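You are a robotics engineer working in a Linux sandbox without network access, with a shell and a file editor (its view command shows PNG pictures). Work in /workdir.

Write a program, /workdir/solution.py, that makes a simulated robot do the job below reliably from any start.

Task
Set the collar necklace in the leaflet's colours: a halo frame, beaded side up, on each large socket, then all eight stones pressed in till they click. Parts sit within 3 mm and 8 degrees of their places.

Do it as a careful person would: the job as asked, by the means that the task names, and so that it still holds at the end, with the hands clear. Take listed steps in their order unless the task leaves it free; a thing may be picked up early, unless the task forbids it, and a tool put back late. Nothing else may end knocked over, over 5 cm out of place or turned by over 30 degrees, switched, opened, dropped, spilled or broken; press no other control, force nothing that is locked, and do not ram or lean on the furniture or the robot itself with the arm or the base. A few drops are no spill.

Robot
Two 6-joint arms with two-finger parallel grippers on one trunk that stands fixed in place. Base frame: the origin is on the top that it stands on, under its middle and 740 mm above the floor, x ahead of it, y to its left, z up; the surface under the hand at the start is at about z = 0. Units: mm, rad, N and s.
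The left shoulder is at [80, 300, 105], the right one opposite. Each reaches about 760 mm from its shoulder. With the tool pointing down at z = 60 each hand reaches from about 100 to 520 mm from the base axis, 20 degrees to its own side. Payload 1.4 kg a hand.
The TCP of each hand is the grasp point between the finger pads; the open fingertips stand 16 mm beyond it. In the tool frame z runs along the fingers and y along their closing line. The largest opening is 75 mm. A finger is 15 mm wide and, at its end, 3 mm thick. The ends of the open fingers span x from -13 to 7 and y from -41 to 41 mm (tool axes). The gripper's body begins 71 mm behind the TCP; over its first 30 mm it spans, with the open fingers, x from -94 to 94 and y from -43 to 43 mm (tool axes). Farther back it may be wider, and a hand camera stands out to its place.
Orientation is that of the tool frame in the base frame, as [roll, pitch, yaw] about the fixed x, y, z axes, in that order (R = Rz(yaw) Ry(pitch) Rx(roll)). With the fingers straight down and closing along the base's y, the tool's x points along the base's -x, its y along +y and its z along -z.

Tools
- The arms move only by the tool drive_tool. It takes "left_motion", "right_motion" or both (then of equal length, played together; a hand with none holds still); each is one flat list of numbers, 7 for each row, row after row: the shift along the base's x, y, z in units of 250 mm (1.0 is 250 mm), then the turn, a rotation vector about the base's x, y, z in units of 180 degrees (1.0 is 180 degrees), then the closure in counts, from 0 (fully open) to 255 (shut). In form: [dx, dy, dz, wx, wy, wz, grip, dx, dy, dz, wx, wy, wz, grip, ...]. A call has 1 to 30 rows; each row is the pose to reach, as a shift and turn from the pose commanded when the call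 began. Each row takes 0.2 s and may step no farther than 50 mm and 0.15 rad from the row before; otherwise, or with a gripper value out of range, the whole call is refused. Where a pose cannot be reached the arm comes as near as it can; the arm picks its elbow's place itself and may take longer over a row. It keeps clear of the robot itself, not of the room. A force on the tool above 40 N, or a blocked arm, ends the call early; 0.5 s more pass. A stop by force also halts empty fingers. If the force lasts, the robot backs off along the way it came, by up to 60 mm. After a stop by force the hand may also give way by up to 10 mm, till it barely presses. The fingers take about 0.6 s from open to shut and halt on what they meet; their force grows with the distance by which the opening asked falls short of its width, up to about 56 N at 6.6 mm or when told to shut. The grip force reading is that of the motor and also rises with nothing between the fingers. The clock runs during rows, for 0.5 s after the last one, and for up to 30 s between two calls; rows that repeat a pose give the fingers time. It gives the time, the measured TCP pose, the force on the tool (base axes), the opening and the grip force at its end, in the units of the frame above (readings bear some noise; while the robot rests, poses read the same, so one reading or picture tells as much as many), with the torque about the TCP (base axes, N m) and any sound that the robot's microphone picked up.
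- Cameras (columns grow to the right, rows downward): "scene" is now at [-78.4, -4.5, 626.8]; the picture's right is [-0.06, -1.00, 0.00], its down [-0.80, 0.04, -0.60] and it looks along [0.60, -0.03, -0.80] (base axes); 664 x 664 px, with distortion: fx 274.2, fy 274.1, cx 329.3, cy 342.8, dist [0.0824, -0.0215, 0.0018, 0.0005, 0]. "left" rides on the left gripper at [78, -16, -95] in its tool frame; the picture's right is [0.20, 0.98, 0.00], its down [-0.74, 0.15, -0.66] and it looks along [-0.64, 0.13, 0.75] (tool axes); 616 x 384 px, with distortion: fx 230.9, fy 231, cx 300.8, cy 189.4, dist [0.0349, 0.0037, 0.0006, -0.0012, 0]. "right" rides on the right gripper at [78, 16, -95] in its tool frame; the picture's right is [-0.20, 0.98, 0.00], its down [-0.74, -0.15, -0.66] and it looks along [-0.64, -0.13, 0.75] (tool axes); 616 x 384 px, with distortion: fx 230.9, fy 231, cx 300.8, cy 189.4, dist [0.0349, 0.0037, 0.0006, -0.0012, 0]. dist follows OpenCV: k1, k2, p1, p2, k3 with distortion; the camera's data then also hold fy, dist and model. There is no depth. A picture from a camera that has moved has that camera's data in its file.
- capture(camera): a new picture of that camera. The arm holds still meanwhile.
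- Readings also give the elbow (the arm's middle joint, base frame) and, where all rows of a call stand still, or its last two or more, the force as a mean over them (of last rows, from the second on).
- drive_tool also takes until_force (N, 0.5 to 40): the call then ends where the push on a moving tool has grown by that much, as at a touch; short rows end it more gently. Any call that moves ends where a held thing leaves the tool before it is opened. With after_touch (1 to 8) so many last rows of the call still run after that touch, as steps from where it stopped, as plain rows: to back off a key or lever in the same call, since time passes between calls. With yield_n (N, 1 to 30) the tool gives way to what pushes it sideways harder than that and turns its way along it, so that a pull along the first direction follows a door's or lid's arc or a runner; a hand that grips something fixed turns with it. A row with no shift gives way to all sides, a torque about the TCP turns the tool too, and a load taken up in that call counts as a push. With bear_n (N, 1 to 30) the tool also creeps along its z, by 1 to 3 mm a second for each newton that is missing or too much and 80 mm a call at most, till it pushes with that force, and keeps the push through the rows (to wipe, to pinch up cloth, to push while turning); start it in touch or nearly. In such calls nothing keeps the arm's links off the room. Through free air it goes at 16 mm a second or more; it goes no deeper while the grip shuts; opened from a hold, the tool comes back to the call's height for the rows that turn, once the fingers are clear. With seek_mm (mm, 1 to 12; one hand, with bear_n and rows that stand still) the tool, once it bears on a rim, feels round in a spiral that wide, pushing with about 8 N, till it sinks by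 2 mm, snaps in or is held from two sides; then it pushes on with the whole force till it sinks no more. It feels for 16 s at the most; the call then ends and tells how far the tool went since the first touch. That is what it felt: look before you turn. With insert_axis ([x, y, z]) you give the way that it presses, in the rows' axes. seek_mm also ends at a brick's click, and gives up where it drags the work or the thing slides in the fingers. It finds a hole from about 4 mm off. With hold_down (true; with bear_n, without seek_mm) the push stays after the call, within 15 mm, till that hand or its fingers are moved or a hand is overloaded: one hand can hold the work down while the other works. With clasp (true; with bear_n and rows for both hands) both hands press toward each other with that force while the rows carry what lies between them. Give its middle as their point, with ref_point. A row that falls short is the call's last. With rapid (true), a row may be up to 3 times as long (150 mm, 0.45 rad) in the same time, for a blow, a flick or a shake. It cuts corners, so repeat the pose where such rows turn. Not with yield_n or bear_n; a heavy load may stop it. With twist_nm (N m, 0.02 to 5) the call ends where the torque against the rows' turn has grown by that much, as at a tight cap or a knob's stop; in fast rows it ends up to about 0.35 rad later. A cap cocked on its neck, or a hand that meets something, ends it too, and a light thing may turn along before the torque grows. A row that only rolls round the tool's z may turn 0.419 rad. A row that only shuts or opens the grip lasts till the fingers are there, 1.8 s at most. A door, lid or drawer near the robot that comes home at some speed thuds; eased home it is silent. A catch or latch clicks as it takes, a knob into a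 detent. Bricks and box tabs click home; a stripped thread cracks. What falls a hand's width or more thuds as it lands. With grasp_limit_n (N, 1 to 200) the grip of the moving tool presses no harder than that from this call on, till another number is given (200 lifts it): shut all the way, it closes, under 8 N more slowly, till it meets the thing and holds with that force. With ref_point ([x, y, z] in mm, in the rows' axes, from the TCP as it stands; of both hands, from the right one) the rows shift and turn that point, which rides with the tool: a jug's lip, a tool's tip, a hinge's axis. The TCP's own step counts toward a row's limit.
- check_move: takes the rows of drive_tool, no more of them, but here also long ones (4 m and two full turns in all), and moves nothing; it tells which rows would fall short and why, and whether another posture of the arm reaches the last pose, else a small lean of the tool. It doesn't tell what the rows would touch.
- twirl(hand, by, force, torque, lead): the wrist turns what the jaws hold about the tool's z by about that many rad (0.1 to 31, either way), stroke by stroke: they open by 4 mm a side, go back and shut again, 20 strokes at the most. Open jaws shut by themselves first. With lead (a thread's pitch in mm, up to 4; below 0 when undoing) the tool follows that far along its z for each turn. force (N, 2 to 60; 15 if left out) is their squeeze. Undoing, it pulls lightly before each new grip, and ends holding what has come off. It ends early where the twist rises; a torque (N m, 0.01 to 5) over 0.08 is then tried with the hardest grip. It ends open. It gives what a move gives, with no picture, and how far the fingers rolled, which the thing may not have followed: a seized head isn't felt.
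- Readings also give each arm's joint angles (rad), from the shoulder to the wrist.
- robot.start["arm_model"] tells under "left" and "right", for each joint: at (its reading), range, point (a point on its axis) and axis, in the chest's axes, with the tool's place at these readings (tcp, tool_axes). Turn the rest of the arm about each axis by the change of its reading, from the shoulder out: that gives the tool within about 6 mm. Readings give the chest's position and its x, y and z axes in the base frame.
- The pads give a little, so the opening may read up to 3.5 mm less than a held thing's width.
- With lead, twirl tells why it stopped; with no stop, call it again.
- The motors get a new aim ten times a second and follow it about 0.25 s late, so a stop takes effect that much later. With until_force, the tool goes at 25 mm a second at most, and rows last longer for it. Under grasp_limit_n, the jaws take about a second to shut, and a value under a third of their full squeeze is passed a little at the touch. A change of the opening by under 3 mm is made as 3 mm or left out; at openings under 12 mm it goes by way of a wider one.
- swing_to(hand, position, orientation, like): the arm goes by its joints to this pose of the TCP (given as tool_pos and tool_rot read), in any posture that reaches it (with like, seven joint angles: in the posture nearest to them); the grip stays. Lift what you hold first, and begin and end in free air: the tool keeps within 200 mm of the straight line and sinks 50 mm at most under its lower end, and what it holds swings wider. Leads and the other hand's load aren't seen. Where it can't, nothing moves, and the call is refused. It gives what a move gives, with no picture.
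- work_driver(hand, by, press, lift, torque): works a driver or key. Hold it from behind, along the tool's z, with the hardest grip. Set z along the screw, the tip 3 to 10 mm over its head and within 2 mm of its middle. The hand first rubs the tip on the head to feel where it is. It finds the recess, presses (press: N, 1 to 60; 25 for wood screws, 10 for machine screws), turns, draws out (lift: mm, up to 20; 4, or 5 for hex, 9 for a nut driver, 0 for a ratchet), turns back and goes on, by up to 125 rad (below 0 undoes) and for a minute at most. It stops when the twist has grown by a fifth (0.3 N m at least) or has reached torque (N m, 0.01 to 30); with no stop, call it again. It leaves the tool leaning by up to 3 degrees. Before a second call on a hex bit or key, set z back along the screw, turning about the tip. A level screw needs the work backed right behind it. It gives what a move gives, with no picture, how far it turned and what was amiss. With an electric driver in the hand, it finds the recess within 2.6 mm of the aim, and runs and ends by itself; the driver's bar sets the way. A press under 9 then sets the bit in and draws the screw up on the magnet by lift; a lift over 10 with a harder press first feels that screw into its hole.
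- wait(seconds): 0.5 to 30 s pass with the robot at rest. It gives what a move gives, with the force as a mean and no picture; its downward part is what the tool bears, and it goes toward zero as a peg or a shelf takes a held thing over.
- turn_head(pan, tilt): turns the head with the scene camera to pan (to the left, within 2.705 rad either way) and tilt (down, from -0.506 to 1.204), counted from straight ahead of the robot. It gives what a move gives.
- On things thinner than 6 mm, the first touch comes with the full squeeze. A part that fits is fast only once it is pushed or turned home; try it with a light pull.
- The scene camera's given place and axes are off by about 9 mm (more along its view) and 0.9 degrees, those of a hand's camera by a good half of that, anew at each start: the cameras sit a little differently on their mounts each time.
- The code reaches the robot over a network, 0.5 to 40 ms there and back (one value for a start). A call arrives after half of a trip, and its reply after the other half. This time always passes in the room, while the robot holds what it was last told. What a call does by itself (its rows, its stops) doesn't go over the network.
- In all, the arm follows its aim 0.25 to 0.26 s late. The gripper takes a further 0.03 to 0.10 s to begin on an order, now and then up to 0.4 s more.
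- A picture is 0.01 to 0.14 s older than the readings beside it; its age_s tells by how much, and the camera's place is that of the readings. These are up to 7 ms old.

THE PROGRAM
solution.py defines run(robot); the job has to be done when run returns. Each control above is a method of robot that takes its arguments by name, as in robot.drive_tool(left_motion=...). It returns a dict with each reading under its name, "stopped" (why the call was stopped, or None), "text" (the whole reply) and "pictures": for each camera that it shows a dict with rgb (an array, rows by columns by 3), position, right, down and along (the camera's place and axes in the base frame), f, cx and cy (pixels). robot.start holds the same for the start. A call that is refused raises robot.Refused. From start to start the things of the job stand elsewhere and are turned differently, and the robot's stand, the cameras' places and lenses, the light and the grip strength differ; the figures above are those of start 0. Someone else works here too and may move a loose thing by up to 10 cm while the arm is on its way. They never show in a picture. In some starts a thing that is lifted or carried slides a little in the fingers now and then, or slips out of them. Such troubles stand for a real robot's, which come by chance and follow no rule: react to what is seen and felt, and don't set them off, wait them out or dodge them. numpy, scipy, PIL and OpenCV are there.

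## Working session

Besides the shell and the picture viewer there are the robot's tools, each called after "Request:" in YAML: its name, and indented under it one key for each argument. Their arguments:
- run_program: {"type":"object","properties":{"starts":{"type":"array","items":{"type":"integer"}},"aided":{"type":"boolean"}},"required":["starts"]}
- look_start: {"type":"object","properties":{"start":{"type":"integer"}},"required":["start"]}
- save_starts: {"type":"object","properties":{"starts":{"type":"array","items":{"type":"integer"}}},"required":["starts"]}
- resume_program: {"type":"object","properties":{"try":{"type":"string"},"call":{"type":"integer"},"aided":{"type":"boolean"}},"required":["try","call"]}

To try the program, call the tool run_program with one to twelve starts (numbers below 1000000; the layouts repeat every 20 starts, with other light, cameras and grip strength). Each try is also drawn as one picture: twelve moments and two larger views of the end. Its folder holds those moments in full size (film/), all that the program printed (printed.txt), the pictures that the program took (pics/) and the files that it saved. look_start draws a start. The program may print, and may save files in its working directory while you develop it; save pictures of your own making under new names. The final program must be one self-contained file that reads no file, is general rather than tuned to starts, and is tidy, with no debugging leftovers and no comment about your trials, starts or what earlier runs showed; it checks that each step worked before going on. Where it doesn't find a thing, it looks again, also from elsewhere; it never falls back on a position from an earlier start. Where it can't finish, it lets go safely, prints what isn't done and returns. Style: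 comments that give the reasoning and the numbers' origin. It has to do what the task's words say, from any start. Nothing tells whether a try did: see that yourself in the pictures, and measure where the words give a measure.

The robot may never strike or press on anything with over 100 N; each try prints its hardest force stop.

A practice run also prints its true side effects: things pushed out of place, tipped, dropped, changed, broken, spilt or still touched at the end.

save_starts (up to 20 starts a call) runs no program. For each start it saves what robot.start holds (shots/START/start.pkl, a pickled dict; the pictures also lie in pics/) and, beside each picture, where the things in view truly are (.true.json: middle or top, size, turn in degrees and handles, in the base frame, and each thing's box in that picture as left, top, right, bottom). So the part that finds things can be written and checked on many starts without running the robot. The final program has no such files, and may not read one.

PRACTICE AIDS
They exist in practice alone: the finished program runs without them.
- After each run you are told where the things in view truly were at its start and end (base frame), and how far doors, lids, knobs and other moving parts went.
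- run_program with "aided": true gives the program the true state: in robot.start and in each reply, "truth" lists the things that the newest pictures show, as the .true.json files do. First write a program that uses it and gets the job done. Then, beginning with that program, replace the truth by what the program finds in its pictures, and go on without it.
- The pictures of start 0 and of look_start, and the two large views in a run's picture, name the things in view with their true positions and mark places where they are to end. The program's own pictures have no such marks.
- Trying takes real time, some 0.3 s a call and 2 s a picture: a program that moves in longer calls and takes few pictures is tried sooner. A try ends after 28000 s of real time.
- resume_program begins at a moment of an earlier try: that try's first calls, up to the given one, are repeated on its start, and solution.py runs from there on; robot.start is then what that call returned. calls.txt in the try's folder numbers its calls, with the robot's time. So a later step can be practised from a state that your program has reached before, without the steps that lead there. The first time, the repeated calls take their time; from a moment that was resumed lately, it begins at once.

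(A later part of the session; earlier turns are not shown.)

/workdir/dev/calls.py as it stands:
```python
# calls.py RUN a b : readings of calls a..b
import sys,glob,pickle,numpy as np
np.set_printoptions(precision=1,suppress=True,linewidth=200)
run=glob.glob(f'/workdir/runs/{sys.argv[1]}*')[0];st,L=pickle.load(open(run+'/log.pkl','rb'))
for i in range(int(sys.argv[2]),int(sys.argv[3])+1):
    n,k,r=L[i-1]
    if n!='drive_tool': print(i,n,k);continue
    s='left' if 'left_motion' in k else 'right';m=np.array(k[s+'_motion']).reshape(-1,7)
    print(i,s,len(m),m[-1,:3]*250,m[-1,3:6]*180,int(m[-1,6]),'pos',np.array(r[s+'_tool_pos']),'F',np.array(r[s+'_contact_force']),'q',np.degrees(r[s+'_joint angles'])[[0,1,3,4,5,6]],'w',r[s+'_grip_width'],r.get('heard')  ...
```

Request:
run_program:
  starts: [262,263,268,269,272,273,274,275,276,278,279]
  aided: true

```text
start 262: the program ran to its end; ended at 2313 s after 1748 calls; force stops 0; side effects: none; picture: runs/032_start262/film.png
truly, at the start (base frame, mm): gold halo frame middle [287.0, 133.0, 17.0], turned -90.0 degrees; black halo frame middle [287.0, 189.0, 17.0], turned -90.0 degrees; gold halo frame middle [287.0, -193.0, 17.0], turned -90.0 degrees; black halo frame middle [287.0, -137.0, 17.0], turned -90.0 degrees; gold halo frame middle [231.0, 189.0, 17.0], turned -90.0 degrees; teal snap stone middle [391.0, -93.0, 15.0], turned -39.0 degrees; pink snap stone middle [328.0, -92.0, 15.0], turned -178.0 degrees; purple snap stone middle [289.0, -72.0, 15.0], turned 30.0 degrees; pink snap stone middle [182.0, 11.0, 16.0], turned -69.0 degrees; teal snap stone middle [195.0, -169.0, 15.0], turned -51.0 degrees; white mini snap middle [126.0, -114.0, 18.0], turned 113.0 degrees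; red mini snap middle [218.0, -30.0, 16.0], turned 88.0 degrees; necklace leaflet middle [537.0, -2.0, 133.0], turned -90.0 degrees; necklace project board middle [267.0, -2.0, 9.0], turned -90.0 degrees; collar necklace middle [263.0, -2.0, 11.0], turned -90.0 degrees
truly, at the end (base frame, mm): gold halo frame middle [210.0, -3.0, 12.0], turned -90.0 degrees; black halo frame middle [218.0, 35.0, 12.0], turned -119.0 degrees; gold halo frame middle [245.0, -70.0, 12.0], turned -48.0 degrees; black halo frame middle [220.0, -40.0, 12.0], turned -90.0 degrees; gold halo frame middle [244.0, 64.0, 12.0], turned -92.0 degrees; teal snap stone middle [244.0, 64.0, 17.0], turned 107.0 degrees; pink snap stone middle [220.0, -41.0, 17.0], turned 128.0 degrees; purple snap stone middle [210.0, -3.0, 17.0], turned 1.0 degrees; pink snap stone middle [219.0, 35.0, 17.0], turned 34.0 degrees; teal snap stone middle [245.0, -70.0, 17.0], turned -24.0 degrees; white mini snap middle [182.0, -42.0, 16.0], turned 106.0 degrees; red mini snap middle [175.0, -3.0, 16.0], turned 110.0 degrees; white mini snap middle [181.0, 35.0, 16.0], turned -9.0 degrees; collar necklace middle [259.0, -3.0, 11.0], turned -89.0 degrees; necklace project board middle [267.0, -2.0, 9.0], turned -90.0 degrees; necklace leaflet middle [537.0, -2.0, 133.0], turned -90.0 degrees
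Setback: the teal large stone isn't where it was.
Setback: the overturned mini stone isn't between the fingers.
Setback: the overturned mini stone isn't between the fingers.
All five frames are laid and all eight stones have clicked.
calls 1748 real s 1807 cpu 370

start 263: the program ran to its end; ended at 1073 s after 866 calls; force stops 0; side effects: none; picture: runs/032_start263/film.png
truly, at the start (base frame, mm): gold halo frame middle [287.0, 33.0, 17.0], turned -90.0 degrees; black halo frame middle [287.0, 89.0, 17.0], turned -90.0 degrees; gold halo frame middle [287.0, -293.0, 17.0], turned -90.0 degrees; black halo frame middle [287.0, -237.0, 17.0], turned -90.0 degrees; gold halo frame middle [231.0, 89.0, 17.0], turned -90.0 degrees; teal snap stone middle [400.0, -59.0, 15.0], turned -174.0 degrees; pink snap stone middle [401.0, -200.0, 15.0], turned 58.0 degrees; purple snap stone middle [265.0, -57.0, 15.0], turned 34.0 degrees; pink snap stone middle [155.0, -215.0, 15.0], turned -61.0 degrees; teal snap stone middle [222.0, 129.0, 15.0], turned -106.0 degrees; white mini snap middle [156.0, -136.0, 14.0], turned 113.0 degrees; red mini snap middle [205.0, -317.0, 14.0], turned 45.0 degrees; white mini snap middle [350.0, -59.0, 14.0], turned 22.0 degrees; necklace leaflet middle [537.0, -102.0, 133.0], turned -90.0 degrees; necklace project board middle [267.0, -102.0, 9.0], turned -90.0 degrees; collar necklace middle [263.0, -102.0, 11.0], turned -90.0 degrees
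truly, at the end (base frame, mm): gold halo frame middle [219.0, -100.0, 12.0], turned -91.0 degrees; black halo frame middle [227.0, -62.0, 12.0], turned -111.0 degrees; gold halo frame middle [254.0, -166.0, 12.0], turned -129.0 degrees; black halo frame middle [228.0, -138.0, 12.0], turned -71.0 degrees; gold halo frame middle [252.0, -32.0, 12.0], turned -91.0 degrees; teal snap stone middle [400.0, -59.0, 15.0], turned -174.0 degrees; pink snap stone middle [227.0, -62.0, 17.0], turned 9.0 degrees; purple snap stone middle [219.0, -100.0, 17.0], turned -66.0 degrees; pink snap stone middle [228.0, -137.0, 18.0], turned -61.0 degrees; teal snap stone middle [252.0, -32.0, 17.0], turned -111.0 degrees; white mini snap middle [156.0, -136.0, 14.0], turned 113.0 degrees; red mini snap middle [205.0, -317.0, 14.0], turned 45.0 degrees; white mini snap middle [368.0, -50.0, 13.0], turned 38.0 degrees; collar necklace middle [267.0, -99.0, 11.0], turned -89.0 degrees; necklace project board middle [267.0, -102.0, 9.0], turned -90.0 degrees; necklace leaflet middle [537.0, -102.0, 133.0], turned -90.0 degrees
: the right hand can't reach where it should go.
Setback: the right hand can't reach where it should go.
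Setback: the right hand can't reach where it should go.
Setback: the right hand can't reach where it should go.
Setback: the right hand can't reach where it should go.
Setback: the right hand can't reach where it should go.
Setback: the right hand can't reach where it should go.
Setback: the right hand can't reach where it should go.
Setback: the right hand can't reach where it should go.
Setback: the right hand can't reach where it should go.
Setback: the right hand can't reach where it should go.
Setback: the right hand can't reach where it should go.
Setback: the right hand can't reach where it should go.
Setback: the right hand can't reach where it should go.
Setback: the right hand can't reach where it should go.
Setback: the right hand can't reach where it should go.
Setback: the right hand can't reach where it should go.
Setback: the right hand can't reach where it should go.
Setback: the right hand can't reach where it should go.
Setback: the right hand can't reach where it should go.
Setback: the right hand can't reach where it should go.
Setback: the right hand can't reach where it should go.
Setback: the right hand can't reach where it should go.
Setback: the right hand can't reach where it should go.
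Setback: the right hand can't reach where it should go.
Setback: the right hand can't reach where it should go.
Setback: the right hand can't reach where it should go.
Setback: the right hand can't reach where it should go.
Setback: the right hand can't reach where it should go.
Setback: the right hand can't reach where it should go.
Setback: the right hand can't reach where it should go.
Setback: the right hand can't reach where it should go.
Setback: the right hand can't reach where it should go.
Setback: the right hand can't reach where it should go.
Setback: the right hand can't reach where it should go.
Setback: the right hand can't reach where it should go.
Setback: the right hand can't reach where it should go.
Setback: the right hand can't reach where it should go.
Setback: the right hand can't reach where it should go.
Setback: the right hand can't reach where it should go.
Setback: the right hand can't reach where it should go.
Setback: the right hand can't reach where it should go.
Not done: the stone in socket 4, the stone in socket 5, the stone in socket 6, the stone in socket 7, the stone in socket 8.
calls 866 real s 1032 cpu 168

start 268: the program ran to its end; ended at 1261 s after 913 calls; force stops 0; side effects: none; picture: runs/032_start268/film.png
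truly, at the start (base frame, mm): gold halo frame middle [387.0, 83.0, 17.0], turned -90.0 degrees; black halo frame middle [387.0, 139.0, 17.0], turned -90.0 degrees; gold halo frame middle [387.0, -243.0, 17.0], turned -90.0 degrees; black halo frame middle [387.0, -187.0, 17.0], turned -90.0 degrees; gold halo frame middle [331.0, 139.0, 17.0], turned -90.0 degrees; teal snap stone middle [484.0, -79.0, 15.0], turned 160.0 degrees; pink snap stone middle [507.0, -15.0, 19.0], turned -84.0 degrees; purple snap stone middle [466.0, -194.0, 15.0], turned 176.0 degrees; pink snap stone middle [299.0, -338.0, 7.0], turned 133.0 degrees; teal snap stone middle [290.0, 225.0, 7.0], turned -177.0 degrees; white mini snap middle [175.0, -225.0, 6.0], turned 37.0 degrees; red mini snap middle [263.0, -77.0, 14.0], turned 79.0 degrees; white mini snap middle [460.0, 114.0, 14.0], turned -161.0 degrees; necklace project board middle [367.0, -52.0, 9.0], turned -90.0 degrees; collar necklace middle [363.0, -52.0, 11.0], turned -90.0 degrees; necklace leaflet middle [654.0, -53.0, 133.0], turned -90.0 degrees
truly, at the end (base frame, mm): gold halo frame middle [315.0, -48.0, 12.0], turned -2.0 degrees; black halo frame middle [323.0, -11.0, 12.0], turned -107.0 degrees; gold halo frame middle [349.0, -116.0, 12.0], turned -141.0 degrees; black halo frame middle [324.0, -87.0, 12.0], turned -87.0 degrees; gold halo frame middle [349.0, 19.0, 12.0], turned -91.0 degrees; teal snap stone middle [350.0, -116.0, 17.0], turned 75.0 degrees; pink snap stone middle [323.0, -11.0, 17.0], turned -114.0 degrees; purple snap stone middle [315.0, -49.0, 17.0], turned -144.0 degrees; pink snap stone middle [324.0, -87.0, 17.0], turned 102.0 degrees; teal snap stone middle [348.0, 19.0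, 17.0], turned 168.0 degrees; white mini snap middle [286.0, -88.0, 16.0], turned 101.0 degrees; red mini snap middle [280.0, -49.0, 16.0], turned 14.0 degrees; white mini snap middle [286.0, -11.0, 16.0], turned -71.0 degrees; collar necklace middle [363.0, -48.0, 11.0], turned -89.0 degrees; necklace project board middle [367.0, -52.0, 9.0], turned -90.0 degrees
Setback: the right hand meets something 2.8 mm over its aim.
Setback: the right hand meets something 2.5 mm over its aim.
Setback: the right hand meets something 2.6 mm over its aim.
All five frames are laid and all eight stones have clicked.
calls 913 real s 1157 cpu 187

start 269: the program ran to its end; ended at 1260 s after 920 calls; force stops 0; side effects: none; picture: runs/032_start269/film.png
truly, at the start (base frame, mm): gold halo frame middle [387.0, -17.0, 17.0], turned -90.0 degrees; black halo frame middle [387.0, 39.0, 17.0], turned -90.0 degrees; gold halo frame middle [387.0, -343.0, 17.0], turned -90.0 degrees; black halo frame middle [387.0, -287.0, 17.0], turned -90.0 degrees; gold halo frame middle [331.0, 39.0, 17.0], turned -90.0 degrees; teal snap stone middle [472.0, -185.0, 15.0], turned 169.0 degrees; pink snap stone middle [375.0, -186.0, 15.0], turned 63.0 degrees; purple snap stone middle [450.0, -327.0, 15.0], turned -153.0 degrees; pink snap stone middle [240.0, -157.0, 15.0], turned -1.0 degrees; teal snap stone middle [248.0, -59.0, 15.0], turned -152.0 degrees; white mini snap middle [245.0, -20.0, 14.0], turned -88.0 degrees; red mini snap middle [199.0, -285.0, 6.0], turned 140.0 degrees; white mini snap middle [361.0, -124.0, 14.0], turned 92.0 degrees; necklace project board middle [367.0, -152.0, 9.0], turned -90.0 degrees; collar necklace middle [363.0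, -152.0, 11.0], turned -90.0 degrees; necklace leaflet middle [637.0, -152.0, 133.0], turned -90.0 degrees
truly, at the end (base frame, mm): gold halo frame middle [312.0, -150.0, 12.0], turned 2.0 degrees; black halo frame middle [321.0, -112.0, 12.0], turned 3.0 degrees; gold halo frame middle [348.0, -217.0, 12.0], turned -130.0 degrees; black halo frame middle [322.0, -188.0, 12.0], turned -89.0 degrees; gold halo frame middle [345.0, -82.0, 12.0], turned -42.0 degrees; teal snap stone middle [348.0, -217.0, 17.0], turned 60.0 degrees; pink snap stone middle [322.0, -188.0, 17.0], turned 73.0 degrees; purple snap stone middle [312.0, -150.0, 17.0], turned 161.0 degrees; pink snap stone middle [321.0, -112.0, 17.0], turned 0.0 degrees; teal snap stone middle [345.0, -82.0, 17.0], turned -148.0 degrees; white mini snap middle [283.0, -112.0, 16.0], turned -63.0 degrees; red mini snap middle [277.0, -151.0, 16.0], turned 111.0 degrees; white mini snap middle [285.0, -189.0, 16.0], turned 91.0 degrees; collar necklace middle [361.0, -149.0, 11.0], turned -89.0 degrees; necklace project board middle [367.0, -152.0, 9.0], turned -90.0 degrees
All five frames are laid and all eight stones have clicked.
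calls 920 real s 1176 cpu 203

start 272: the program ran to its end; ended at 1404 s after 1107 calls; force stops 0; side effects: none; picture: runs/032_start272/film.png
truly, at the start (base frame, mm): gold halo frame middle [337.0, 83.0, 17.0], turned -90.0 degrees; black halo frame middle [337.0, 139.0, 17.0], turned -90.0 degrees; gold halo frame middle [337.0, -243.0, 17.0], turned -90.0 degrees; black halo frame middle [337.0, -187.0, 17.0], turned -90.0 degrees; gold halo frame middle [281.0, 139.0, 17.0], turned -90.0 degrees; teal snap stone middle [330.0, 2.0, 15.0], turned -177.0 degrees; pink snap stone middle [399.0, -6.0, 15.0], turned -179.0 degrees; purple snap stone middle [387.0, -259.0, 15.0], turned -148.0 degrees; pink snap stone middle [205.0, -235.0, 15.0], turned -5.0 degrees; teal snap stone middle [91.0, 89.0, 7.0], turned -160.0 degrees; white mini snap middle [186.0, 109.0, 13.0], turned 167.0 degrees; red mini snap middle [157.0, -243.0, 6.0], turned -4.0 degrees; white mini snap middle [357.0, -102.0, 14.0], turned -39.0 degrees; necklace project board middle [317.0, -52.0, 9.0], turned -90.0 degrees; collar necklace middle [313.0, -52.0, 11.0], turned -90.0 degrees; necklace leaflet middle [587.0, -52.0, 133.0], turned -90.0 degrees
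truly, at the end (base frame, mm): gold halo frame middle [261.0, -50.0, 12.0], turned -89.0 degrees; black halo frame middle [270.0, -13.0, 12.0], turned -21.0 degrees; gold halo frame middle [295.0, -118.0, 12.0], turned -86.0 degrees; black halo frame middle [270.0, -88.0, 12.0], turned -88.0 degrees; gold halo frame middle [295.0, 17.0, 12.0], turned -90.0 degrees; teal snap stone middle [295.0, -118.0, 17.0], turned -177.0 degrees; pink snap stone middle [270.0, -13.0, 17.0], turned -109.0 degrees; purple snap stone middle [261.0, -51.0, 17.0], turned -173.0 degrees; pink snap stone middle [270.0, -89.0, 17.0], turned 51.0 degrees; teal snap stone middle [295.0, 16.0, 17.0], turned -155.0 degrees; white mini snap middle [233.0, -12.0, 16.0], turned 21.0 degrees; red mini snap middle [226.0, -51.0, 16.0], turned 32.0 degrees; white mini snap middle [233.0, -89.0, 16.0], turned 0.0 degrees; collar necklace middle [310.0, -51.0, 11.0], turned -90.0 degrees; necklace project board middle [317.0, -52.0, 9.0], turned -90.0 degrees; necklace leaflet middle [587.0, -52.0, 133.0], turned -90.0 degrees
Setback: the white mini stone isn't where it was.
All five frames are laid and all eight stones have clicked.
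calls 1107 real s 1273 cpu 208

start 273: the program ran to its end; ended at 1115 s after 965 calls; force stops 0; side effects: none; picture: runs/032_start273/film.png
truly, at the start (base frame, mm): gold halo frame middle [337.0, 133.0, 17.0], turned -90.0 degrees; black halo frame middle [337.0, 189.0, 17.0], turned -90.0 degrees; gold halo frame middle [337.0, -193.0, 17.0], turned -90.0 degrees; black halo frame middle [337.0, -137.0, 17.0], turned -90.0 degrees; gold halo frame middle [281.0, 189.0, 17.0], turned -90.0 degrees; teal snap stone middle [403.0, -112.0, 15.0], turned -101.0 degrees; pink snap stone middle [278.0, -78.0, 15.0], turned -35.0 degrees; purple snap stone middle [442.0, 104.0, 15.0], turned 101.0 degrees; pink snap stone middle [119.0, 116.0, 7.0], turned 65.0 degrees; teal snap stone middle [137.0, 182.0, 7.0], turned -43.0 degrees; white mini snap middle [224.0, -26.0, 14.0], turned -23.0 degrees; red mini snap middle [197.0, 130.0, 14.0], turned 156.0 degrees; white mini snap middle [366.0, -9.0, 14.0], turned 156.0 degrees; necklace project board middle [317.0, -2.0, 9.0], turned -90.0 degrees; collar necklace middle [313.0, -2.0, 11.0], turned -90.0 degrees; necklace leaflet middle [587.0, -2.0, 133.0], turned -90.0 degrees
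truly, at the end (base frame, mm): gold halo frame middle [259.0, 0.0, 12.0], turned -89.0 degrees; black halo frame middle [268.0, 38.0, 12.0], turned -27.0 degrees; gold halo frame middle [291.0, -68.0, 12.0], turned -91.0 degrees; black halo frame middle [267.0, -38.0, 12.0], turned -91.0 degrees; gold halo frame middle [294.0, 66.0, 12.0], turned -93.0 degrees; teal snap stone middle [291.0, -68.0, 17.0], turned -135.0 degrees; pink snap stone middle [267.0, -38.0, 17.0], turned -52.0 degrees; purple snap stone middle [259.0, 0.0, 17.0], turned 145.0 degrees; pink snap stone middle [269.0, 37.0, 17.0], turned 73.0 degrees; teal snap stone middle [294.0, 66.0, 17.0], turned -76.0 degrees; white mini snap middle [231.0, 39.0, 16.0], turned 6.0 degrees; red mini snap middle [224.0, 1.0, 16.0], turned 163.0 degrees; white mini snap middle [229.0, -38.0, 16.0], turned 161.0 degrees; collar necklace middle [307.0, -1.0, 11.0], turned -91.0 degrees; necklace project board middle [317.0, -2.0, 9.0], turned -90.0 degrees
All five frames are laid and all eight stones have clicked.
calls 965 real s 1006 cpu 165

start 274: the program ran to its end; ended at 1273 s after 1016 calls; force stops 0; side effects: none; picture: runs/032_start274/film.png
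truly, at the start (base frame, mm): gold halo frame middle [337.0, -67.0, 17.0], turned -90.0 degrees; black halo frame middle [337.0, -11.0, 17.0], turned -90.0 degrees; gold halo frame middle [337.0, -393.0, 17.0], turned -90.0 degrees; black halo frame middle [337.0, -337.0, 17.0], turned -90.0 degrees; gold halo frame middle [281.0, -11.0, 17.0], turned -90.0 degrees; teal snap stone middle [278.0, -267.0, 15.0], turned 16.0 degrees; pink snap stone middle [336.0, -270.0, 15.0], turned 100.0 degrees; purple snap stone middle [438.0, -237.0, 15.0], turned -85.0 degrees; pink snap stone middle [187.0, -20.0, 15.0], turned 120.0 degrees; teal snap stone middle [189.0, -225.0, 15.0], turned 125.0 degrees; white mini snap middle [256.0, -142.0, 14.0], turned 60.0 degrees; red mini snap middle [250.0, -102.0, 14.0], turned -163.0 degrees; necklace project board middle [317.0, -202.0, 9.0], turned -90.0 degrees; collar necklace middle [313.0, -202.0, 11.0], turned -90.0 degrees; necklace leaflet middle [587.0, -202.0, 133.0], turned -90.0 degrees
truly, at the end (base frame, mm): gold halo frame middle [265.0, -201.0, 12.0], turned -8.0 degrees; black halo frame middle [273.0, -164.0, 12.0], turned -1.0 degrees; gold halo frame middle [299.0, -268.0, 12.0], turned -135.0 degrees; black halo frame middle [274.0, -238.0, 12.0], turned -54.0 degrees; gold halo frame middle [298.0, -133.0, 12.0], turned -48.0 degrees; teal snap stone middle [299.0, -134.0, 17.0], turned 27.0 degrees; pink snap stone middle [273.0, -238.0, 17.0], turned 111.0 degrees; purple snap stone middle [264.0, -201.0, 17.0], turned -176.0 degrees; pink snap stone middle [273.0, -163.0, 17.0], turned 177.0 degrees; teal snap stone middle [299.0, -268.0, 17.0], turned 144.0 degrees; white mini snap middle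 [236.0, -239.0, 16.0], turned -127.0 degrees; red mini snap middle [229.0, -201.0, 16.0], turned -139.0 degrees; white mini snap middle [236.0, -162.0, 16.0], turned 133.0 degrees; collar necklace middle [313.0, -201.0, 11.0], turned -90.0 degrees; necklace project board middle [317.0, -202.0, 9.0], turned -90.0 degrees; necklace leaflet middle [587.0, -202.0, 133.0], turned -90.0 degrees
All five frames are laid and all eight stones have clicked.
calls 1016 real s 1154 cpu 176

start 275: the program ran to its end; ended at 1429 s after 1009 calls; force stops 0; side effects: none; picture: runs/032_start275/film.png
truly, at the start (base frame, mm): gold halo frame middle [387.0, 83.0, 17.0], turned -90.0 degrees; black halo frame middle [387.0, 139.0, 17.0], turned -90.0 degrees; gold halo frame middle [387.0, -243.0, 17.0], turned -90.0 degrees; black halo frame middle [387.0, -187.0, 17.0], turned -90.0 degrees; gold halo frame middle [331.0, 139.0, 17.0], turned -90.0 degrees; teal snap stone middle [345.0, 1.0, 17.0], turned 5.0 degrees; pink snap stone middle [393.0, -17.0, 15.0], turned 7.0 degrees; purple snap stone middle [387.0, -136.0, 15.0], turned 169.0 degrees; pink snap stone middle [192.0, -3.0, 7.0], turned -157.0 degrees; teal snap stone middle [321.0, 235.0, 7.0], turned 27.0 degrees; white mini snap middle [297.0, -122.0, 14.0], turned -67.0 degrees; red mini snap middle [151.0, -143.0, 6.0], turned 65.0 degrees; white mini snap middle [430.0, -113.0, 14.0], turned -116.0 degrees; necklace project board middle [367.0, -52.0, 9.0], turned -90.0 degrees; collar necklace middle [363.0, -52.0, 11.0], turned -90.0 degrees; necklace leaflet middle [637.0, -52.0, 133.0], turned -90.0 degrees
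truly, at the end (base frame, mm): gold halo frame middle [315.0, -52.0, 12.0], turned -100.0 degrees; black halo frame middle [325.0, -14.0, 12.0], turned -44.0 degrees; gold halo frame middle [347.0, -120.0, 12.0], turned -72.0 degrees; black halo frame middle [322.0, -90.0, 12.0], turned -101.0 degrees; gold halo frame middle [350.0, 14.0, 12.0], turned -99.0 degrees; teal snap stone middle [347.0, -120.0, 17.0], turned 0.0 degrees; pink snap stone middle [325.0, -14.0, 17.0], turned -63.0 degrees; purple snap stone middle [315.0, -52.0, 17.0], turned 139.0 degrees; pink snap stone middle [323.0, -90.0, 17.0], turned 155.0 degrees; teal snap stone middle [351.0, 14.0, 17.0], turned 6.0 degrees; white mini snap middle [287.0, -13.0, 16.0], turned -86.0 degrees; red mini snap middle [280.0, -51.0, 16.0], turned 29.0 degrees; white mini snap middle [285.0, -89.0, 16.0], turned 111.0 degrees; collar necklace middle [363.0, -53.0, 11.0], turned -92.0 degrees; necklace project board middle [367.0, -52.0, 9.0], turned -90.0 degrees
Setback: the overturned large stone isn't where it was.
Setback: the white mini stone isn't where it was.
All five frames are laid and all eight stones have clicked.
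calls 1009 real s 1226 cpu 201

start 276: the program ran to its end; ended at 1509 s after 1054 calls; force stops 0; side effects: none; picture: runs/032_start276/film.png
truly, at the start (base frame, mm): gold halo frame middle [387.0, -17.0, 17.0], turned -90.0 degrees; black halo frame middle [387.0, 39.0, 17.0], turned -90.0 degrees; gold halo frame middle [387.0, -343.0, 17.0], turned -90.0 degrees; black halo frame middle [387.0, -287.0, 17.0], turned -90.0 degrees; gold halo frame middle [331.0, 39.0, 17.0], turned -90.0 degrees; teal snap stone middle [476.0, -286.0, 15.0], turned -8.0 degrees; pink snap stone middle [444.0, -22.0, 15.0], turned -151.0 degrees; purple snap stone middle [427.0, -236.0, 15.0], turned -18.0 degrees; pink snap stone middle [274.0, -37.0, 15.0], turned 178.0 degrees; teal snap stone middle [211.0, -244.0, 7.0], turned -71.0 degrees; white mini snap middle [260.0, -117.0, 14.0], turned -112.0 degrees; red mini snap middle [305.0, -31.0, 14.0], turned -115.0 degrees; white mini snap middle [495.0, -117.0, 14.0], turned -63.0 degrees; necklace project board middle [367.0, -152.0, 9.0], turned -90.0 degrees; collar necklace middle [363.0, -152.0, 11.0], turned -90.0 degrees; necklace leaflet middle [637.0, -152.0, 133.0], turned -90.0 degrees
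truly, at the end (base frame, mm): gold halo frame middle [315.0, -153.0, 12.0], turned 2.0 degrees; black halo frame middle [323.0, -115.0, 12.0], turned 6.0 degrees; gold halo frame middle [351.0, -220.0, 12.0], turned -131.0 degrees; black halo frame middle [324.0, -190.0, 12.0], turned -86.0 degrees; gold halo frame middle [347.0, -85.0, 12.0], turned -30.0 degrees; teal snap stone middle [351.0, -219.0, 17.0], turned -85.0 degrees; pink snap stone middle [323.0, -115.0, 17.0], turned -44.0 degrees; purple snap stone middle [315.0, -153.0, 17.0], turned -42.0 degrees; pink snap stone middle [325.0, -190.0, 17.0], turned -109.0 degrees; teal snap stone middle [347.0, -85.0, 17.0], turned -55.0 degrees; white mini snap middle [287.0, -192.0, 16.0], turned -148.0 degrees; red mini snap middle [280.0, -154.0, 16.0], turned -159.0 degrees; white mini snap middle [285.0, -115.0, 16.0], turned -177.0 degrees; collar necklace middle [364.0, -152.0, 11.0], turned -89.0 degrees; necklace project board middle [367.0, -152.0, 9.0], turned -90.0 degrees; necklace leaflet middle [637.0, -152.0, 133.0], turned -90.0 degrees
Setback: the red mini stone isn't where it was.
All five frames are laid and all eight stones have clicked.
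calls 1054 real s 1267 cpu 206

start 278: the program ran to its end; ended at 1347 s after 1031 calls; force stops 0; side effects: none; picture: runs/032_start278/film.png
truly, at the start (base frame, mm): gold halo frame middle [387.0, 83.0, 17.0], turned -90.0 degrees; black halo frame middle [387.0, 139.0, 17.0], turned -90.0 degrees; gold halo frame middle [387.0, -243.0, 17.0], turned -90.0 degrees; black halo frame middle [387.0, -187.0, 17.0], turned -90.0 degrees; gold halo frame middle [331.0, 139.0, 17.0], turned -90.0 degrees; teal snap stone middle [428.0, -98.0, 16.0], turned -177.0 degrees; pink snap stone middle [473.0, -125.0, 15.0], turned -71.0 degrees; purple snap stone middle [392.0, -1.0, 15.0], turned 125.0 degrees; pink snap stone middle [216.0, 157.0, 9.0], turned 88.0 degrees; teal snap stone middle [307.0, -18.0, 17.0], turned 168.0 degrees; white mini snap middle [318.0, 230.0, 6.0], turned -168.0 degrees; red mini snap middle [162.0, -237.0, 6.0], turned 30.0 degrees; white mini snap middle [451.0, -4.0, 14.0], turned -29.0 degrees; necklace project board middle [367.0, -52.0, 9.0], turned -90.0 degrees; collar necklace middle [363.0, -52.0, 11.0], turned -90.0 degrees; necklace leaflet middle [637.0, -52.0, 133.0], turned -90.0 degrees
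truly, at the end (base frame, mm): gold halo frame middle [312.0, -52.0, 12.0], turned -94.0 degrees; black halo frame middle [321.0, -14.0, 12.0], turned -97.0 degrees; gold halo frame middle [345.0, -119.0, 12.0], turned -144.0 degrees; black halo frame middle [321.0, -89.0, 12.0], turned -87.0 degrees; gold halo frame middle [347.0, 15.0, 12.0], turned -90.0 degrees; teal snap stone middle [346.0, 15.0, 17.0], turned 55.0 degrees; pink snap stone middle [320.0, -90.0, 17.0], turned -139.0 degrees; purple snap stone middle [312.0, -52.0, 17.0], turned -143.0 degrees; pink snap stone middle [321.0, -14.0, 17.0], turned 58.0 degrees; teal snap stone middle [345.0, -119.0, 17.0], turned -156.0 degrees; white mini snap middle [283.0, -13.0, 16.0], turned -173.0 degrees; red mini snap middle [277.0, -51.0, 16.0], turned 36.0 degrees; white mini snap middle [283.0, -90.0, 16.0], turned 85.0 degrees; collar necklace middle [360.0, -52.0, 11.0], turned -91.0 degrees; necklace project board middle [367.0, -52.0, 9.0], turned -90.0 degrees
Setback: the teal large stone isn't where it was.
All five frames are laid and all eight stones have clicked.
calls 1031 real s 1213 cpu 189

start 279: the program ran to its end; ended at 1386 s after 1082 calls; force stops 0; side effects: none; picture: runs/032_start279/film.png
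truly, at the start (base frame, mm): gold halo frame middle [387.0, 83.0, 17.0], turned -90.0 degrees; black halo frame middle [387.0, 139.0, 17.0], turned -90.0 degrees; gold halo frame middle [387.0, -243.0, 17.0], turned -90.0 degrees; black halo frame middle [387.0, -187.0, 17.0], turned -90.0 degrees; gold halo frame middle [331.0, 139.0, 17.0], turned -90.0 degrees; teal snap stone middle [476.0, -256.0, 15.0], turned -116.0 degrees; pink snap stone middle [501.0, -108.0, 17.0], turned 45.0 degrees; purple snap stone middle [368.0, -90.0, 15.0], turned 83.0 degrees; pink snap stone middle [310.0, -86.0, 17.0], turned 39.0 degrees; teal snap stone middle [238.0, 235.0, 7.0], turned 149.0 degrees; white mini snap middle [68.0, 100.0, 6.0], turned 152.0 degrees; red mini snap middle [208.0, -201.0, 6.0], turned 95.0 degrees; white mini snap middle [450.0, -15.0, 16.0], turned -173.0 degrees; necklace project board middle [367.0, -52.0, 9.0], turned -90.0 degrees; collar necklace middle [363.0, -52.0, 11.0], turned -90.0 degrees; necklace leaflet middle [637.0, -52.0, 133.0], turned -90.0 degrees
truly, at the end (base frame, mm): gold halo frame middle [316.0, -54.0, 12.0], turned -89.0 degrees; black halo frame middle [325.0, -17.0, 12.0], turned -44.0 degrees; gold halo frame middle [349.0, -121.0, 12.0], turned -44.0 degrees; black halo frame middle [324.0, -92.0, 12.0], turned -66.0 degrees; gold halo frame middle [350.0, 13.0, 12.0], turned -91.0 degrees; teal snap stone middle [349.0, -121.0, 17.0], turned -150.0 degrees; pink snap stone middle [325.0, -16.0, 17.0], turned 9.0 degrees; purple snap stone middle [315.0, -54.0, 17.0], turned 78.0 degrees; pink snap stone middle [324.0, -92.0, 17.0], turned 143.0 degrees; teal snap stone middle [350.0, 13.0, 17.0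], turned 165.0 degrees; white mini snap middle [287.0, -15.0, 16.0], turned 146.0 degrees; red mini snap middle [280.0, -54.0, 16.0], turned 126.0 degrees; white mini snap middle [286.0, -92.0, 16.0], turned -128.0 degrees; collar necklace middle [364.0, -54.0, 11.0], turned -91.0 degrees; necklace project board middle [367.0, -52.0, 9.0], turned -90.0 degrees
Setback: the black frame doesn't find socket 2.
All five frames are laid and all eight stones have clicked.
calls 1082 real s 1214 cpu 178
```

```bash
cd /workdir; python3 dev/brief.py 032_start263 | cut -c1-420; grep -n -m1 -B25 -A3 '!!' runs/032_start263/notes.txt | cut -c1-220
```

```text
## 032_start263

143 purpleL [-2.05 44.78 16.9] 0.00 -> None g0.23(right,45,0,1.2,1.4,9) h[1.51 0.04 13.47] SL165[-0.17, 0.65] SET [10. 0. 8.] 0.36 -0.05 0.00 SL168[-0.16, -0.6]
179 gold frame [-36.31 191. 17.5] 0.00 -> 0 g0.67(left,-55,0,1.2,2.0,9) h[-0.03 0.42 13.46] SL198[-0.77, -0.62] SL201[0.59, 0.26] SL205[-0.64, -0.34] f205[-0.81 -0.55 -2.86]
210 black frame [19.93 191.51 17.5] 0.00 -> 1 g1.07(left,-60,0,1.2,2.0,9) h[-0.61 -0.1 13.91] f249[-0.1 -0.07 -3.06]
254 gold frame [20.23 134.87 17.5] 0.00 -> 2 g1.10(left,-55,0,1.2,2.0,9) h[1.82 -0.31 13.6] SL275[-0.15, 0.55] f293[-0.23 0.66 -2.64]
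298 black frame [20.13 -134.95 17.5] 0.00 -> 3 g1.03(right,35,0,1.2,2.0,9) h[-1.02 0.33 13.51] SL329[-0.48, -0.56] f339[-0.26 -0.75 -2.42]
344 gold frame [20.08 -191.06 17.5] 0.00 -> 4 g1.38(right,30,0,1.2,2.0,9) h[-0.07 0.76 13.31] SL374[1.88, -0.2] f374[-1.61 0.45 -2.32]
394 tealL [-45.06 231.39 16.9] 0.00 -> 0 g0.95(left,-55,0,1.2,1.4,9) h[1.32 0.39 12.85] s450[0.13 0.02 -3.18] SNAP18
474 pinkL [133.91 -98.13 16.88] 6.87 -> 1 g1.20(right,80,0,1.2,1.5,9) h[0.82 0.1 12.95] s514[-0.15 0.01 -2.8] SNAP18
528 purpleL [10.89 -3.93 16.9] 0.00 -> 2 g0.12(right,40,0,1.2,1.4,9) h[-0.58 -0.5 13.23] s564[-0.99 -2.13 -2.8] !!575 the purple large stone isn't where it was
600 purpleL [-27.09 20.17 17.09] 20.21 -> 2 g1.16(right,-20,0,1.2,1.9,9) h[0.15 -0. 12.45] SET [20. -10. 8.] 1.36 -19.79 0.00
639 purpleL [21.75 -11.34 16.9] 0.00 -> 2 g0.78(right,10,0,1.2,1.4,9) h[2.28 0.27 13.2] s682[-1.08 -0.42 -2.22] SNAP18
714 pinkL [-112.01 -113.06 16.9] 0.00 -> 3 g2.53(right,0,20,1.2,1.9,9) h[3.45 0.07 12.4] s765[-0.78 -0.05 -1.3] s772[-0.84 -0.16 -1.04] s783[-0.93 0.01 -0.65] s792[-0.95 -0.09 -0.46] s798[-1.28 -0.51 -0.05] s811[2.97 0.44 0.51] s817[-11.63 -0.69 0.81] !!818 the pink large stone doesn't find socket 4 SET [10. 0. 8.] 1.29 20.39 0.39 !!819 the right hand can't reach where it should go SET [10. 0. 8.] 1.27 20.39 0.39 !!8
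254-[528] inspect purple large stone [10.94 -3.35 16.66] -> ('purple large stone', array([10.89, -3.93, 16.9 ]), 0, 0.67)
255-[528] == handle purple large stone [10.89 -3.93 16.9 ] 0.00 -> 2
256-[533] grip purple large stone 0.12 ('right', 40, 0, 1.2, 1.4, 9)
257-[533] travel right [12.19 -2.83 28.7 ] depth -16.82 0
258-[536] sight [-0.01  0.11  0.  ] 0.62 0.67
259-[538] steer 2 [ 0.22 -0.25 -0.83]
260-[540] sight [0.03 0.02 0.  ] 0.38 0.67
261-[543] sight [ 0.03 -0.    0.  ] 0.40 0.67
262-[543] steer 3 [ 0.1   0.42 -0.3 ]
263-[544] soft 19.20
264-[546] gauge [-0.58 -0.5  13.23] [-1.45 -0.5  -0.21] 0.13 w 18.50 free [-0.28 -0.09 -0.04] [0.   3.23 0.  ] 0.16
265-[548] gauge [-0.62 -0.17 13.3 ] [-0.03  0.33  0.07] 0.15 w 18.50 free [-0.32  0.66  0.01] [0.   2.55 0.  ] 0.20
266-[548] travel right [-38.29  16.11  33.3 ] depth -18.71 0
267-[551] frame? [-53.74   0.37  12.7 ] 0.61 1.61 [ 0.3  -1.08]
268-[551] travel right [-53.58   0.45  31.3 ] depth -15.75 0
269-[554] gauge [-1.11 -0.15 13.27] [-0.49  0.02 -0.03] 0.41 w 18.50 free [ 0.02 -0.    0.01] [0.   1.26 0.  ] 0.43
270-[562] steer 8 [ 0.5  -0.08 -0.35]
271-[564] gauge [-0.94 -0.32 13.25] [ 0.17 -0.17 -0.02] 0.36 w 18.50 free [-0.07  0.26  0.02] [0.   2.97 0.  ] 0.39
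272-[564] stud down 2 0 [-0.99 -2.13 -2.8 ]
273-[565] press 12 None [-54.31  -1.65  10.65] [-0.9, 0.7, 11.0] None
274-[566] press 18 None [-54.34  -1.72  10.47] [0.1, 1.2, 17.0] None
275-[567] press 22 None [-54.47  -2.12  10.38] [3.1, 3.5, 20.3] None
276-[570] eased 19.20 7.10
277-[572] travel right [-53.59   0.57  32.3 ] depth -13.59 0
278-[575] sight [-0.09  0.2   0.  ] -0.30 0.00
279:[575] !!  the purple large stone isn't where it was
280-[577] travel right [-29.31  56.65  55.  ] depth -16.56 0
281-[579] travel right [88.04 66.53 55.  ] depth -24.65 0
282-[581] travel right [ 76.05 -44.27  55.  ] depth -24.44 0
```

```bash
cd /workdir && python3 dev/brief.py 032_start262 | cut -c1-330 | tail -n +7; python3 dev/brief.py 032_start268 | cut -c1-330| tail -n +7
```

```text
305 gold frame [20.29 135.09 17.5] 0.00 -> 2 g0.60(left,-55,0,1.2,2.0,9) h[2.4 -0.22 13.94] f361[0.09 1.42 -2.3]
366 black frame [20.01 -134.92 17.5] 0.00 -> 3 g0.51(right,55,0,1.2,2.0,9) h[1.11 0.06 14.21] SL408[0.58, 0.31] f408[-1.07 -0.49 -3.63]
413 gold frame [19.98 -191.03 17.5] 0.00 -> 4 g0.54(right,45,0,1.2,2.0,9) h[2.64 0.32 13.61] SL431[-0.26, -0.67] SL434[0.11, 0.93] f439[-0.88 -0.81 -3.22]
450 tealL [123.88 -90.92 16.9] 0.00 -> 0 g1.30(right,100,0,1.2,1.4,9) h[1.4 0.24 12.8] s491[-0.6 -1.31 -1.77] !!505 the teal large stone isn't where it was
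695 overturnedL [13.71 79.55 12.42] 171.00 -> None g13.58(right,-45,31,1.2,2.3,9) h[0.11 -0.35 16.5] SET [50. -30. 8.] 13.30 -140.35 92.35 SL715[-0.87, 0.15]
739 overturnedM [-17.53 66.71 16.15] 113.24 -> None g8.44(left,-5,10,1.2,2.8,9) !!761 the overturned mini stone isn't between the fingers
854 overturnedL [42.64 -24.48 12.42] 171.00 -> None g13.45(left,45,35,1.2,2.3,9) h[-0.73 0.01 16.82] SET [80. 100. 8.] 10.97 -136.97 88.97
894 overturnedM [-20.15 69.05 13.59] 147.17 -> None g12.34(right,115,10,1.2,2.4,9) !!922 the overturned mini stone isn't between the fingers
1126 overturnedL [84.96 102.28 14.1] 139.20 -> None g11.03(left,10,0,1.2,2.3,9) h[-1.33 0.39 15.98] SL1147[1.68, 0.4] SET [100. 160. 8.] 11.94 -139.29 91.29
1171 tealL [97.29 167.5 16.9] 0.00 -> 0 g0.72(left,-75,0,1.2,1.4,9) h[0.56 -0.32 12.93] SL1190[1.14, -0.62] SL1196[-1.11, 0.39] SL1205[0.28, 0.56] s1205[-0.16 0.14 -3.59] SNAP22
1220 pinkL [20.8 17.01 16.9] 0.00 -> 1 g0.48(left,-15,0,1.2,1.4,9) h[0.57 -0.21 13.25] SL1263[0.64, 0.41] s1263[-0.36 0.66 -2.55] SNAP18
1281 purpleL [21.61 -70.08 16.9] 0.00 -> 2 g0.82(right,75,0,1.2,1.4,9) h[1.22 -0.05 12.8] SL1315[-0.55, -0.09] s1327[-0.39 -0.49 -2.59] SNAP18
1340 pinkL [61.14 -89.93 16.9] 0.00 -> 3 g0.86(right,85,0,1.2,1.4,9) h[-0.01 -0.36 12.97] SL1367[0.99, 0.58] SL1373[-1.07, -0.44] s1387[0.21 -0.33 -3.68] SNAP18
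1408 tealL [-72.14 -167.09 16.9] 0.00 -> 4 g1.00(right,50,10,1.2,1.6,9) h[0.6 -0.03 12.94] s1448[-0.22 -0.45 -3.02] SNAP22
1462 whiteM [140. -10.9 20.75] 0.00 -> 5 g1.68(left,-90,0,1.2,1.4,9) h[0.35 0.15 12.27] s1535[1.21 -0.17 -3.54] SNAP18
1552 redM [1.3 -8.09 16.75] 0.00 -> 6 g0.73(right,50,0,1.2,1.4,9) h[0.11 0.24 13.64] SL1598[0.52, -0.34] s1608[0.93 0.06 -2.57] t1630[-0.5 0.32 0.12] SNAP18
1655 whiteM [-140.41 -111.79 20.75] 0.00 -> 7 g1.16(right,50,0,1.2,1.4,9) h[-0.29 0.58 13.47] SL1722[-0.18, -0.78] s1722[0.75 0.24 -3.28] SNAP18
289 gold frame [19.97 -191.13 17.5] 0.00 -> 4 g0.52(right,55,0,1.2,2.0,9) h[0.96 -0.27 13.74] SL314[-0.64, 0.32] f330[-0.63 -0.76 -2.64]
346 tealL [-76.89 277.51 8.9] 0.00 -> 0 g0.31(left,-30,0,1.2,1.4,9) h[1.35 -0.02 13.72] s377[-0.11 -0.09 -1.41] s386[-0.21 0.49 -2.41] SNAP18
402 pinkL [140.32 36.66 20.9] 0.00 -> 1 g1.93(right,150,10,1.2,1.6,9) h[3.78 0.39 12.7] !!454 the right hand meets something 2.8 mm over its aim SET [-70. -90. 8.] 0.76 10.27 0.00 !!464 the right hand meets something 2.5 mm over its aim SET [-100. -90. 8.] 1.03 10.27 0.00 !!475 the right hand meets something 2.6 mm over its aim
538 purpleL [98.97 -141.77 16.9] 0.00 -> 2 g1.22(right,20,-10,1.2,1.6,9) h[0.29 0.14 13.25] SL562[2.42, -0.83] SL568[-1.12, 0.59] SL577[-0.54, -0.07] s577[-0.06 -0.06 -2.94] SNAP18
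591 pinkL [-68.48 -286.09 8.9] 0.00 -> 3 g0.98(right,30,0,1.2,1.4,9) h[0.78 0.09 12.65] SL611[0.64, 0.29] SL617[-0.7, -0.13] s633[-0.63 -0.42 -2.74] SNAP18
646 tealL [116.89 -27.37 16.9] 0.00 -> 4 g0.91(right,115,0,1.2,1.4,9) h[0.67 0.3 13.36] SL669[0.15, -0.52] s688[-0.5 -0.73 -2.33] SNAP18
704 whiteM [93.21 165.96 16.75] 0.00 -> 5 g0.81(left,-90,0,1.2,1.4,9) h[0.62 -0.23 13.17] SL731[0.46, 0.66] s731[-0.11 1.33 -2.83] SNAP18
748 redM [-104.33 -24.95 16.75] 0.00 -> 6 g0.61(right,50,0,1.2,1.4,9) h[0.56 -0.07 12.95] s782[-0.2 -0.47 -2.54] SNAP18
811 whiteM [-191.75 -173.39 8.75] 0.00 -> 7 g2.26(right,-5,10,1.2,1.6,9) h[2.19 -0.17 12.72] SL836[0.57, -0.2] s853[0.16 0.04 -3.05] SNAP18
867 pinkL [-95.85 -88.2 16.9] 0.00 -> 1 g0.78(right,0,0,1.2,1.4,9) h[-0.26 -0.2 12.63] s896[-0.1 -0.26 -2.91] SNAP18
```

```bash
cd /workdir && cat dev/pic.py | head -40; awk -F'[][]' '$2>=714 && $2<=822' runs/032_start263/notes.txt | cut -c1-200 | head -70; python3 dev/calls.py 032_start263 808 822 | cut -c1-220
```

```text
# pic.py run mode idx...   mode: full | tip ; index = number of calls done (nearest capture at or before)
import sys,pickle,cv2,numpy as np,glob
run=glob.glob(f'/workdir/runs/{sys.argv[1]}*')[0];st,L=pickle.load(open(run+'/log.pkl','rb'));mode=sys.argv[2];o=[]
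for a in sys.argv[3:]:
    i=int(a)
    while i>0 and L[i-1][0]!='capture': i-=1
    h,P=list(L[i-1][2]['pictures'].items())[0];im=cv2.imdecode(P['rgb'],1)[...,::-1]
    if h!='scene': im=im[::-1,::-1]
    else: im=cv2.resize(im[200:584,24:640],(616,384))
    if mode=='tip': im=cv2.resize(im[140:290,240:390],(300,300),interpolation=cv2.INTER_CUBIC)
    im=np.ascontiguousarray(im);cv2.putText(im,f'{i} {h}',(3,14),0,.5,(0,255,255),1);o.append(im)
n=min(len(o),5 if mode=='tip' else 3 if len(o)>4 else 2)
while len(o)%n: o.append(o[0]*0)
cv2.imwrite('/tmp/a.png',np.vstack([np.hstack(o[i:i+n]) for i in range(0,len(o),n)]))
[714] inspect pink large stone [-112.04 -112.98   16.9 ] -> ('pink large stone', array([-112.01, -113.06,   16.9 ]), 0, 0.92)
[714] == handle pink large stone [-112.01 -113.06   16.9 ] 0.00 -> 3
[716] travel right [ -31.95 -224.44  125.  ] depth -1.15 0
[735] grip pink large stone 2.53 ('right', 0, 20, 1.2, 1.9, 9)
[736] travel right [-111.05 -113.06   30.43] depth -1.07 0
[739] sight [0.3  0.07 0.01] 0.74 0.92
[741] steer 2 [ 0.06 -0.59 -0.78]
[743] sight [-0.    0.02 -0.  ] 0.65 0.92
[748] sight [-0.12 -0.02 -0.  ] 0.66 0.92
[748] steer 5 [-0.05 -0.07  0.57]
[749] soft 19.00
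[751] gauge [ 3.45  0.07 12.4 ] [1.18 0.07 0.1 ] 0.50 w 18.20 free [-0.02 -0.2   0.04] [ 0.   -8.22  0.  ] 0.61
[753] gauge [ 3.54  0.13 12.42] [0.09 0.07 0.02] 0.54 w 18.50 free [-0.09 -0.08  0.04] [ 0.   -7.97  0.  ] 0.68
[754] travel right [-18.85 -35.61  31.29] depth -7.59 0
[757] frame? [-43.06 -35.26  12.7 ] 0.45 0.49 [ 0.05 -0.03]
[758] travel right [-40.94 -35.91  29.29] depth -18.61 0
[761] gauge [ 3.79  0.12 12.43] [ 0.26 -0.01  0.02] 0.42 w 18.50 free [ 0.46 -0.02  0.04] [ 0.   10.17  0.  ] 0.48
[763] steer 2 [ 0.23 -0.14  0.77]
[765] gauge [ 3.34  0.1  12.4 ] [-0.46 -0.03 -0.04] 0.54 w 18.50 free [-0.09 -0.03  0.04] [ 0.   -7.55  0.  ] 0.60
[765] stud down 3 0 [-0.78 -0.05 -1.3 ]
[770] steer 4 [ 0.23 -0.11 -0.33]
[772] gauge [ 3.36 -0.12 12.35] [ 0.02 -0.22 -0.04] 0.54 w 18.50 free [-0.03  0.02  0.05] [ 0.   -7.88  0.  ] 0.60
[772] stud down 3 0 [-0.84 -0.16 -1.04]
[781] steer 8 [0.32 0.32 0.7 ]
[783] gauge [ 3.28 -0.   12.37] [-0.08  0.12  0.02] 0.54 w 18.50 free [0.03 0.04 0.01] [ 0.   -0.69  0.  ] 0.55
[783] stud down 3 1.20 [-0.93  0.01 -0.65]
[790] steer 6 [-0.16  0.21  0.7 ]
[792] gauge [ 3.3   0.01 12.38] [0.02 0.01 0.  ] 0.56 w 18.50 free [ 0.05 -0.05  0.02] [ 0.   -1.96  0.  ] 0.58
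[792] stud down 3 -1.20 [-0.95 -0.09 -0.46]
[796] steer 3 [-0.35  0.37 -0.12]
[798] gauge [ 3.59 -0.29 12.33] [ 0.29 -0.3  -0.04] 0.43 w 18.50 free [-0.3   0.22 -0.  ] [ 0.  -4.9  0. ] 0.51
[798] stud down 3 0 [-1.28 -0.51 -0.05]
[809] steer 10 [0.41 0.37 0.22]
[811] gauge [ 3.49 -0.18 12.4 ] [-0.08  0.12  0.02] 0.46 w 18.50 free [0.17 0.01 0.01] [0.  5.3 0. ] 0.50
[811] stud down 3 2.20 [2.97 0.44 0.51]
[815] steer 3 [ 0.09 -0.01 -0.07]
[817] gauge [ 3.57  0.08 13.01] [0.42 0.3  0.09] 0.38 w 18.50 free [-0.3  -0.09  0.  ] [ 0.   -7.96  0.  ] 0.43
[817] stud down 3 -2.20 [-11.63  -0.69   0.81]
[818] !!  the pink large stone doesn't find socket 4
[819] down [10.  0.  8.] 1.29 20.39 0.39
[819] !!  the right hand can't reach where it should go
[820] down [10.  0.  8.] 1.27 20.39 0.39
[820] !!  the right hand can't reach where it should go
808 right 2 [0.4 0.2 0.2] [ 0.1 -0.2  0. ] 255 pos [ 241.4 -140.7   38.7] F [-0.8 -0.1 -1.7] q [29.3 30.6 98.4 79.6 79.3 26.1] w 18.5  
809 capture {'camera': 'right'}
810 right 5 [ -4.2  -2.3 -14.3] [-1.9  3.3 -0. ] 255 pos [ 241.6 -140.5   37.7] F [ 0.4 -1.3  5. ] q [29.3 31.8 97.4 80.6 79.3 26.1] w 18.5  
811 capture {'camera': 'right'}
812 right 4 [-2.7  3.  20.3] [ 1.  -1.3 -0.5] 255 pos [ 239.1 -139.6   43.4] F [ 3.2  1.5 -0.9] q [29.6 30.6 97.7 81.1 79.  26.5] w 18.5  
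813 right 2 [-2.3 -0.9 -7.4] [-1.   1.8  0.1] 255 pos [ 237.8 -140.    40.6] F [-0.5 -0.4  0.8] q [29.7 31.5 97.6 81.3 79.  26.6] w 18.5  
814 right 2 [ 0.1  0.  -1.5] [-0.1  0.1  0. ] 255 pos [ 237.5 -139.9   39.6] F [ 0.5 -0.2  1.5] q [29.7 31.8 97.6 81.3 79.  26.6] w 18.5  
815 capture {'camera': 'right'}
816 right 5 [ -3.   -1.7 -10. ] [-1.4  2.4  0. ] 255 pos [ 229.6 -141.2   38.5] F [-0.1 -0.4  3.4] q [29.7 34.  97.4 83.4 78.  26.6] w 18.5  
817 capture {'camera': 'right'}
818 right 6 [ 9.7 -0.6 12.6] [-0.2  1.4  0. ] 255 pos [ 241.1 -141.1   40.6] F [-4.5 -1.4  0.8] q [28.7 36.3 93.5 85.7 78.4 26. ] w 18.5  
819 right 3 [0.3 0.9 2.1] [ 0.4 -0.5 -0.7] 255 pos [ 240.9 -141.1   41. ] F [-1.6 -1.  -0.2] q [28.7 36.2 93.5 85.8 78.4 26. ] w 18.5  
820 right 3 [-0.3 -0.1  0.4] [ 0.   0.1 -0. ] 255 pos [ 241. -141.   41.] F [-3.1 -0.5 -0.5] q [28.7 36.2 93.5 85.8 78.4 26. ] w 18.5  
821 right 3 [0.2 0.1 0. ] [ 0.  -0.1  0. ] 255 pos [ 241.1 -141.    41. ] F [-1.5 -0.8 -0.8] q [28.7 36.2 93.5 85.8 78.4 26. ] w 18.5  
822 right 2 [ 0.1 -0.  -0. ] [ 0. -0. -0.] 255 pos [ 241.1 -141.    41. ] F [-2.5 -0.9 -0.9] q [28.7 36.2 93.5 85.8 78.4 26. ] w 18.5  
```

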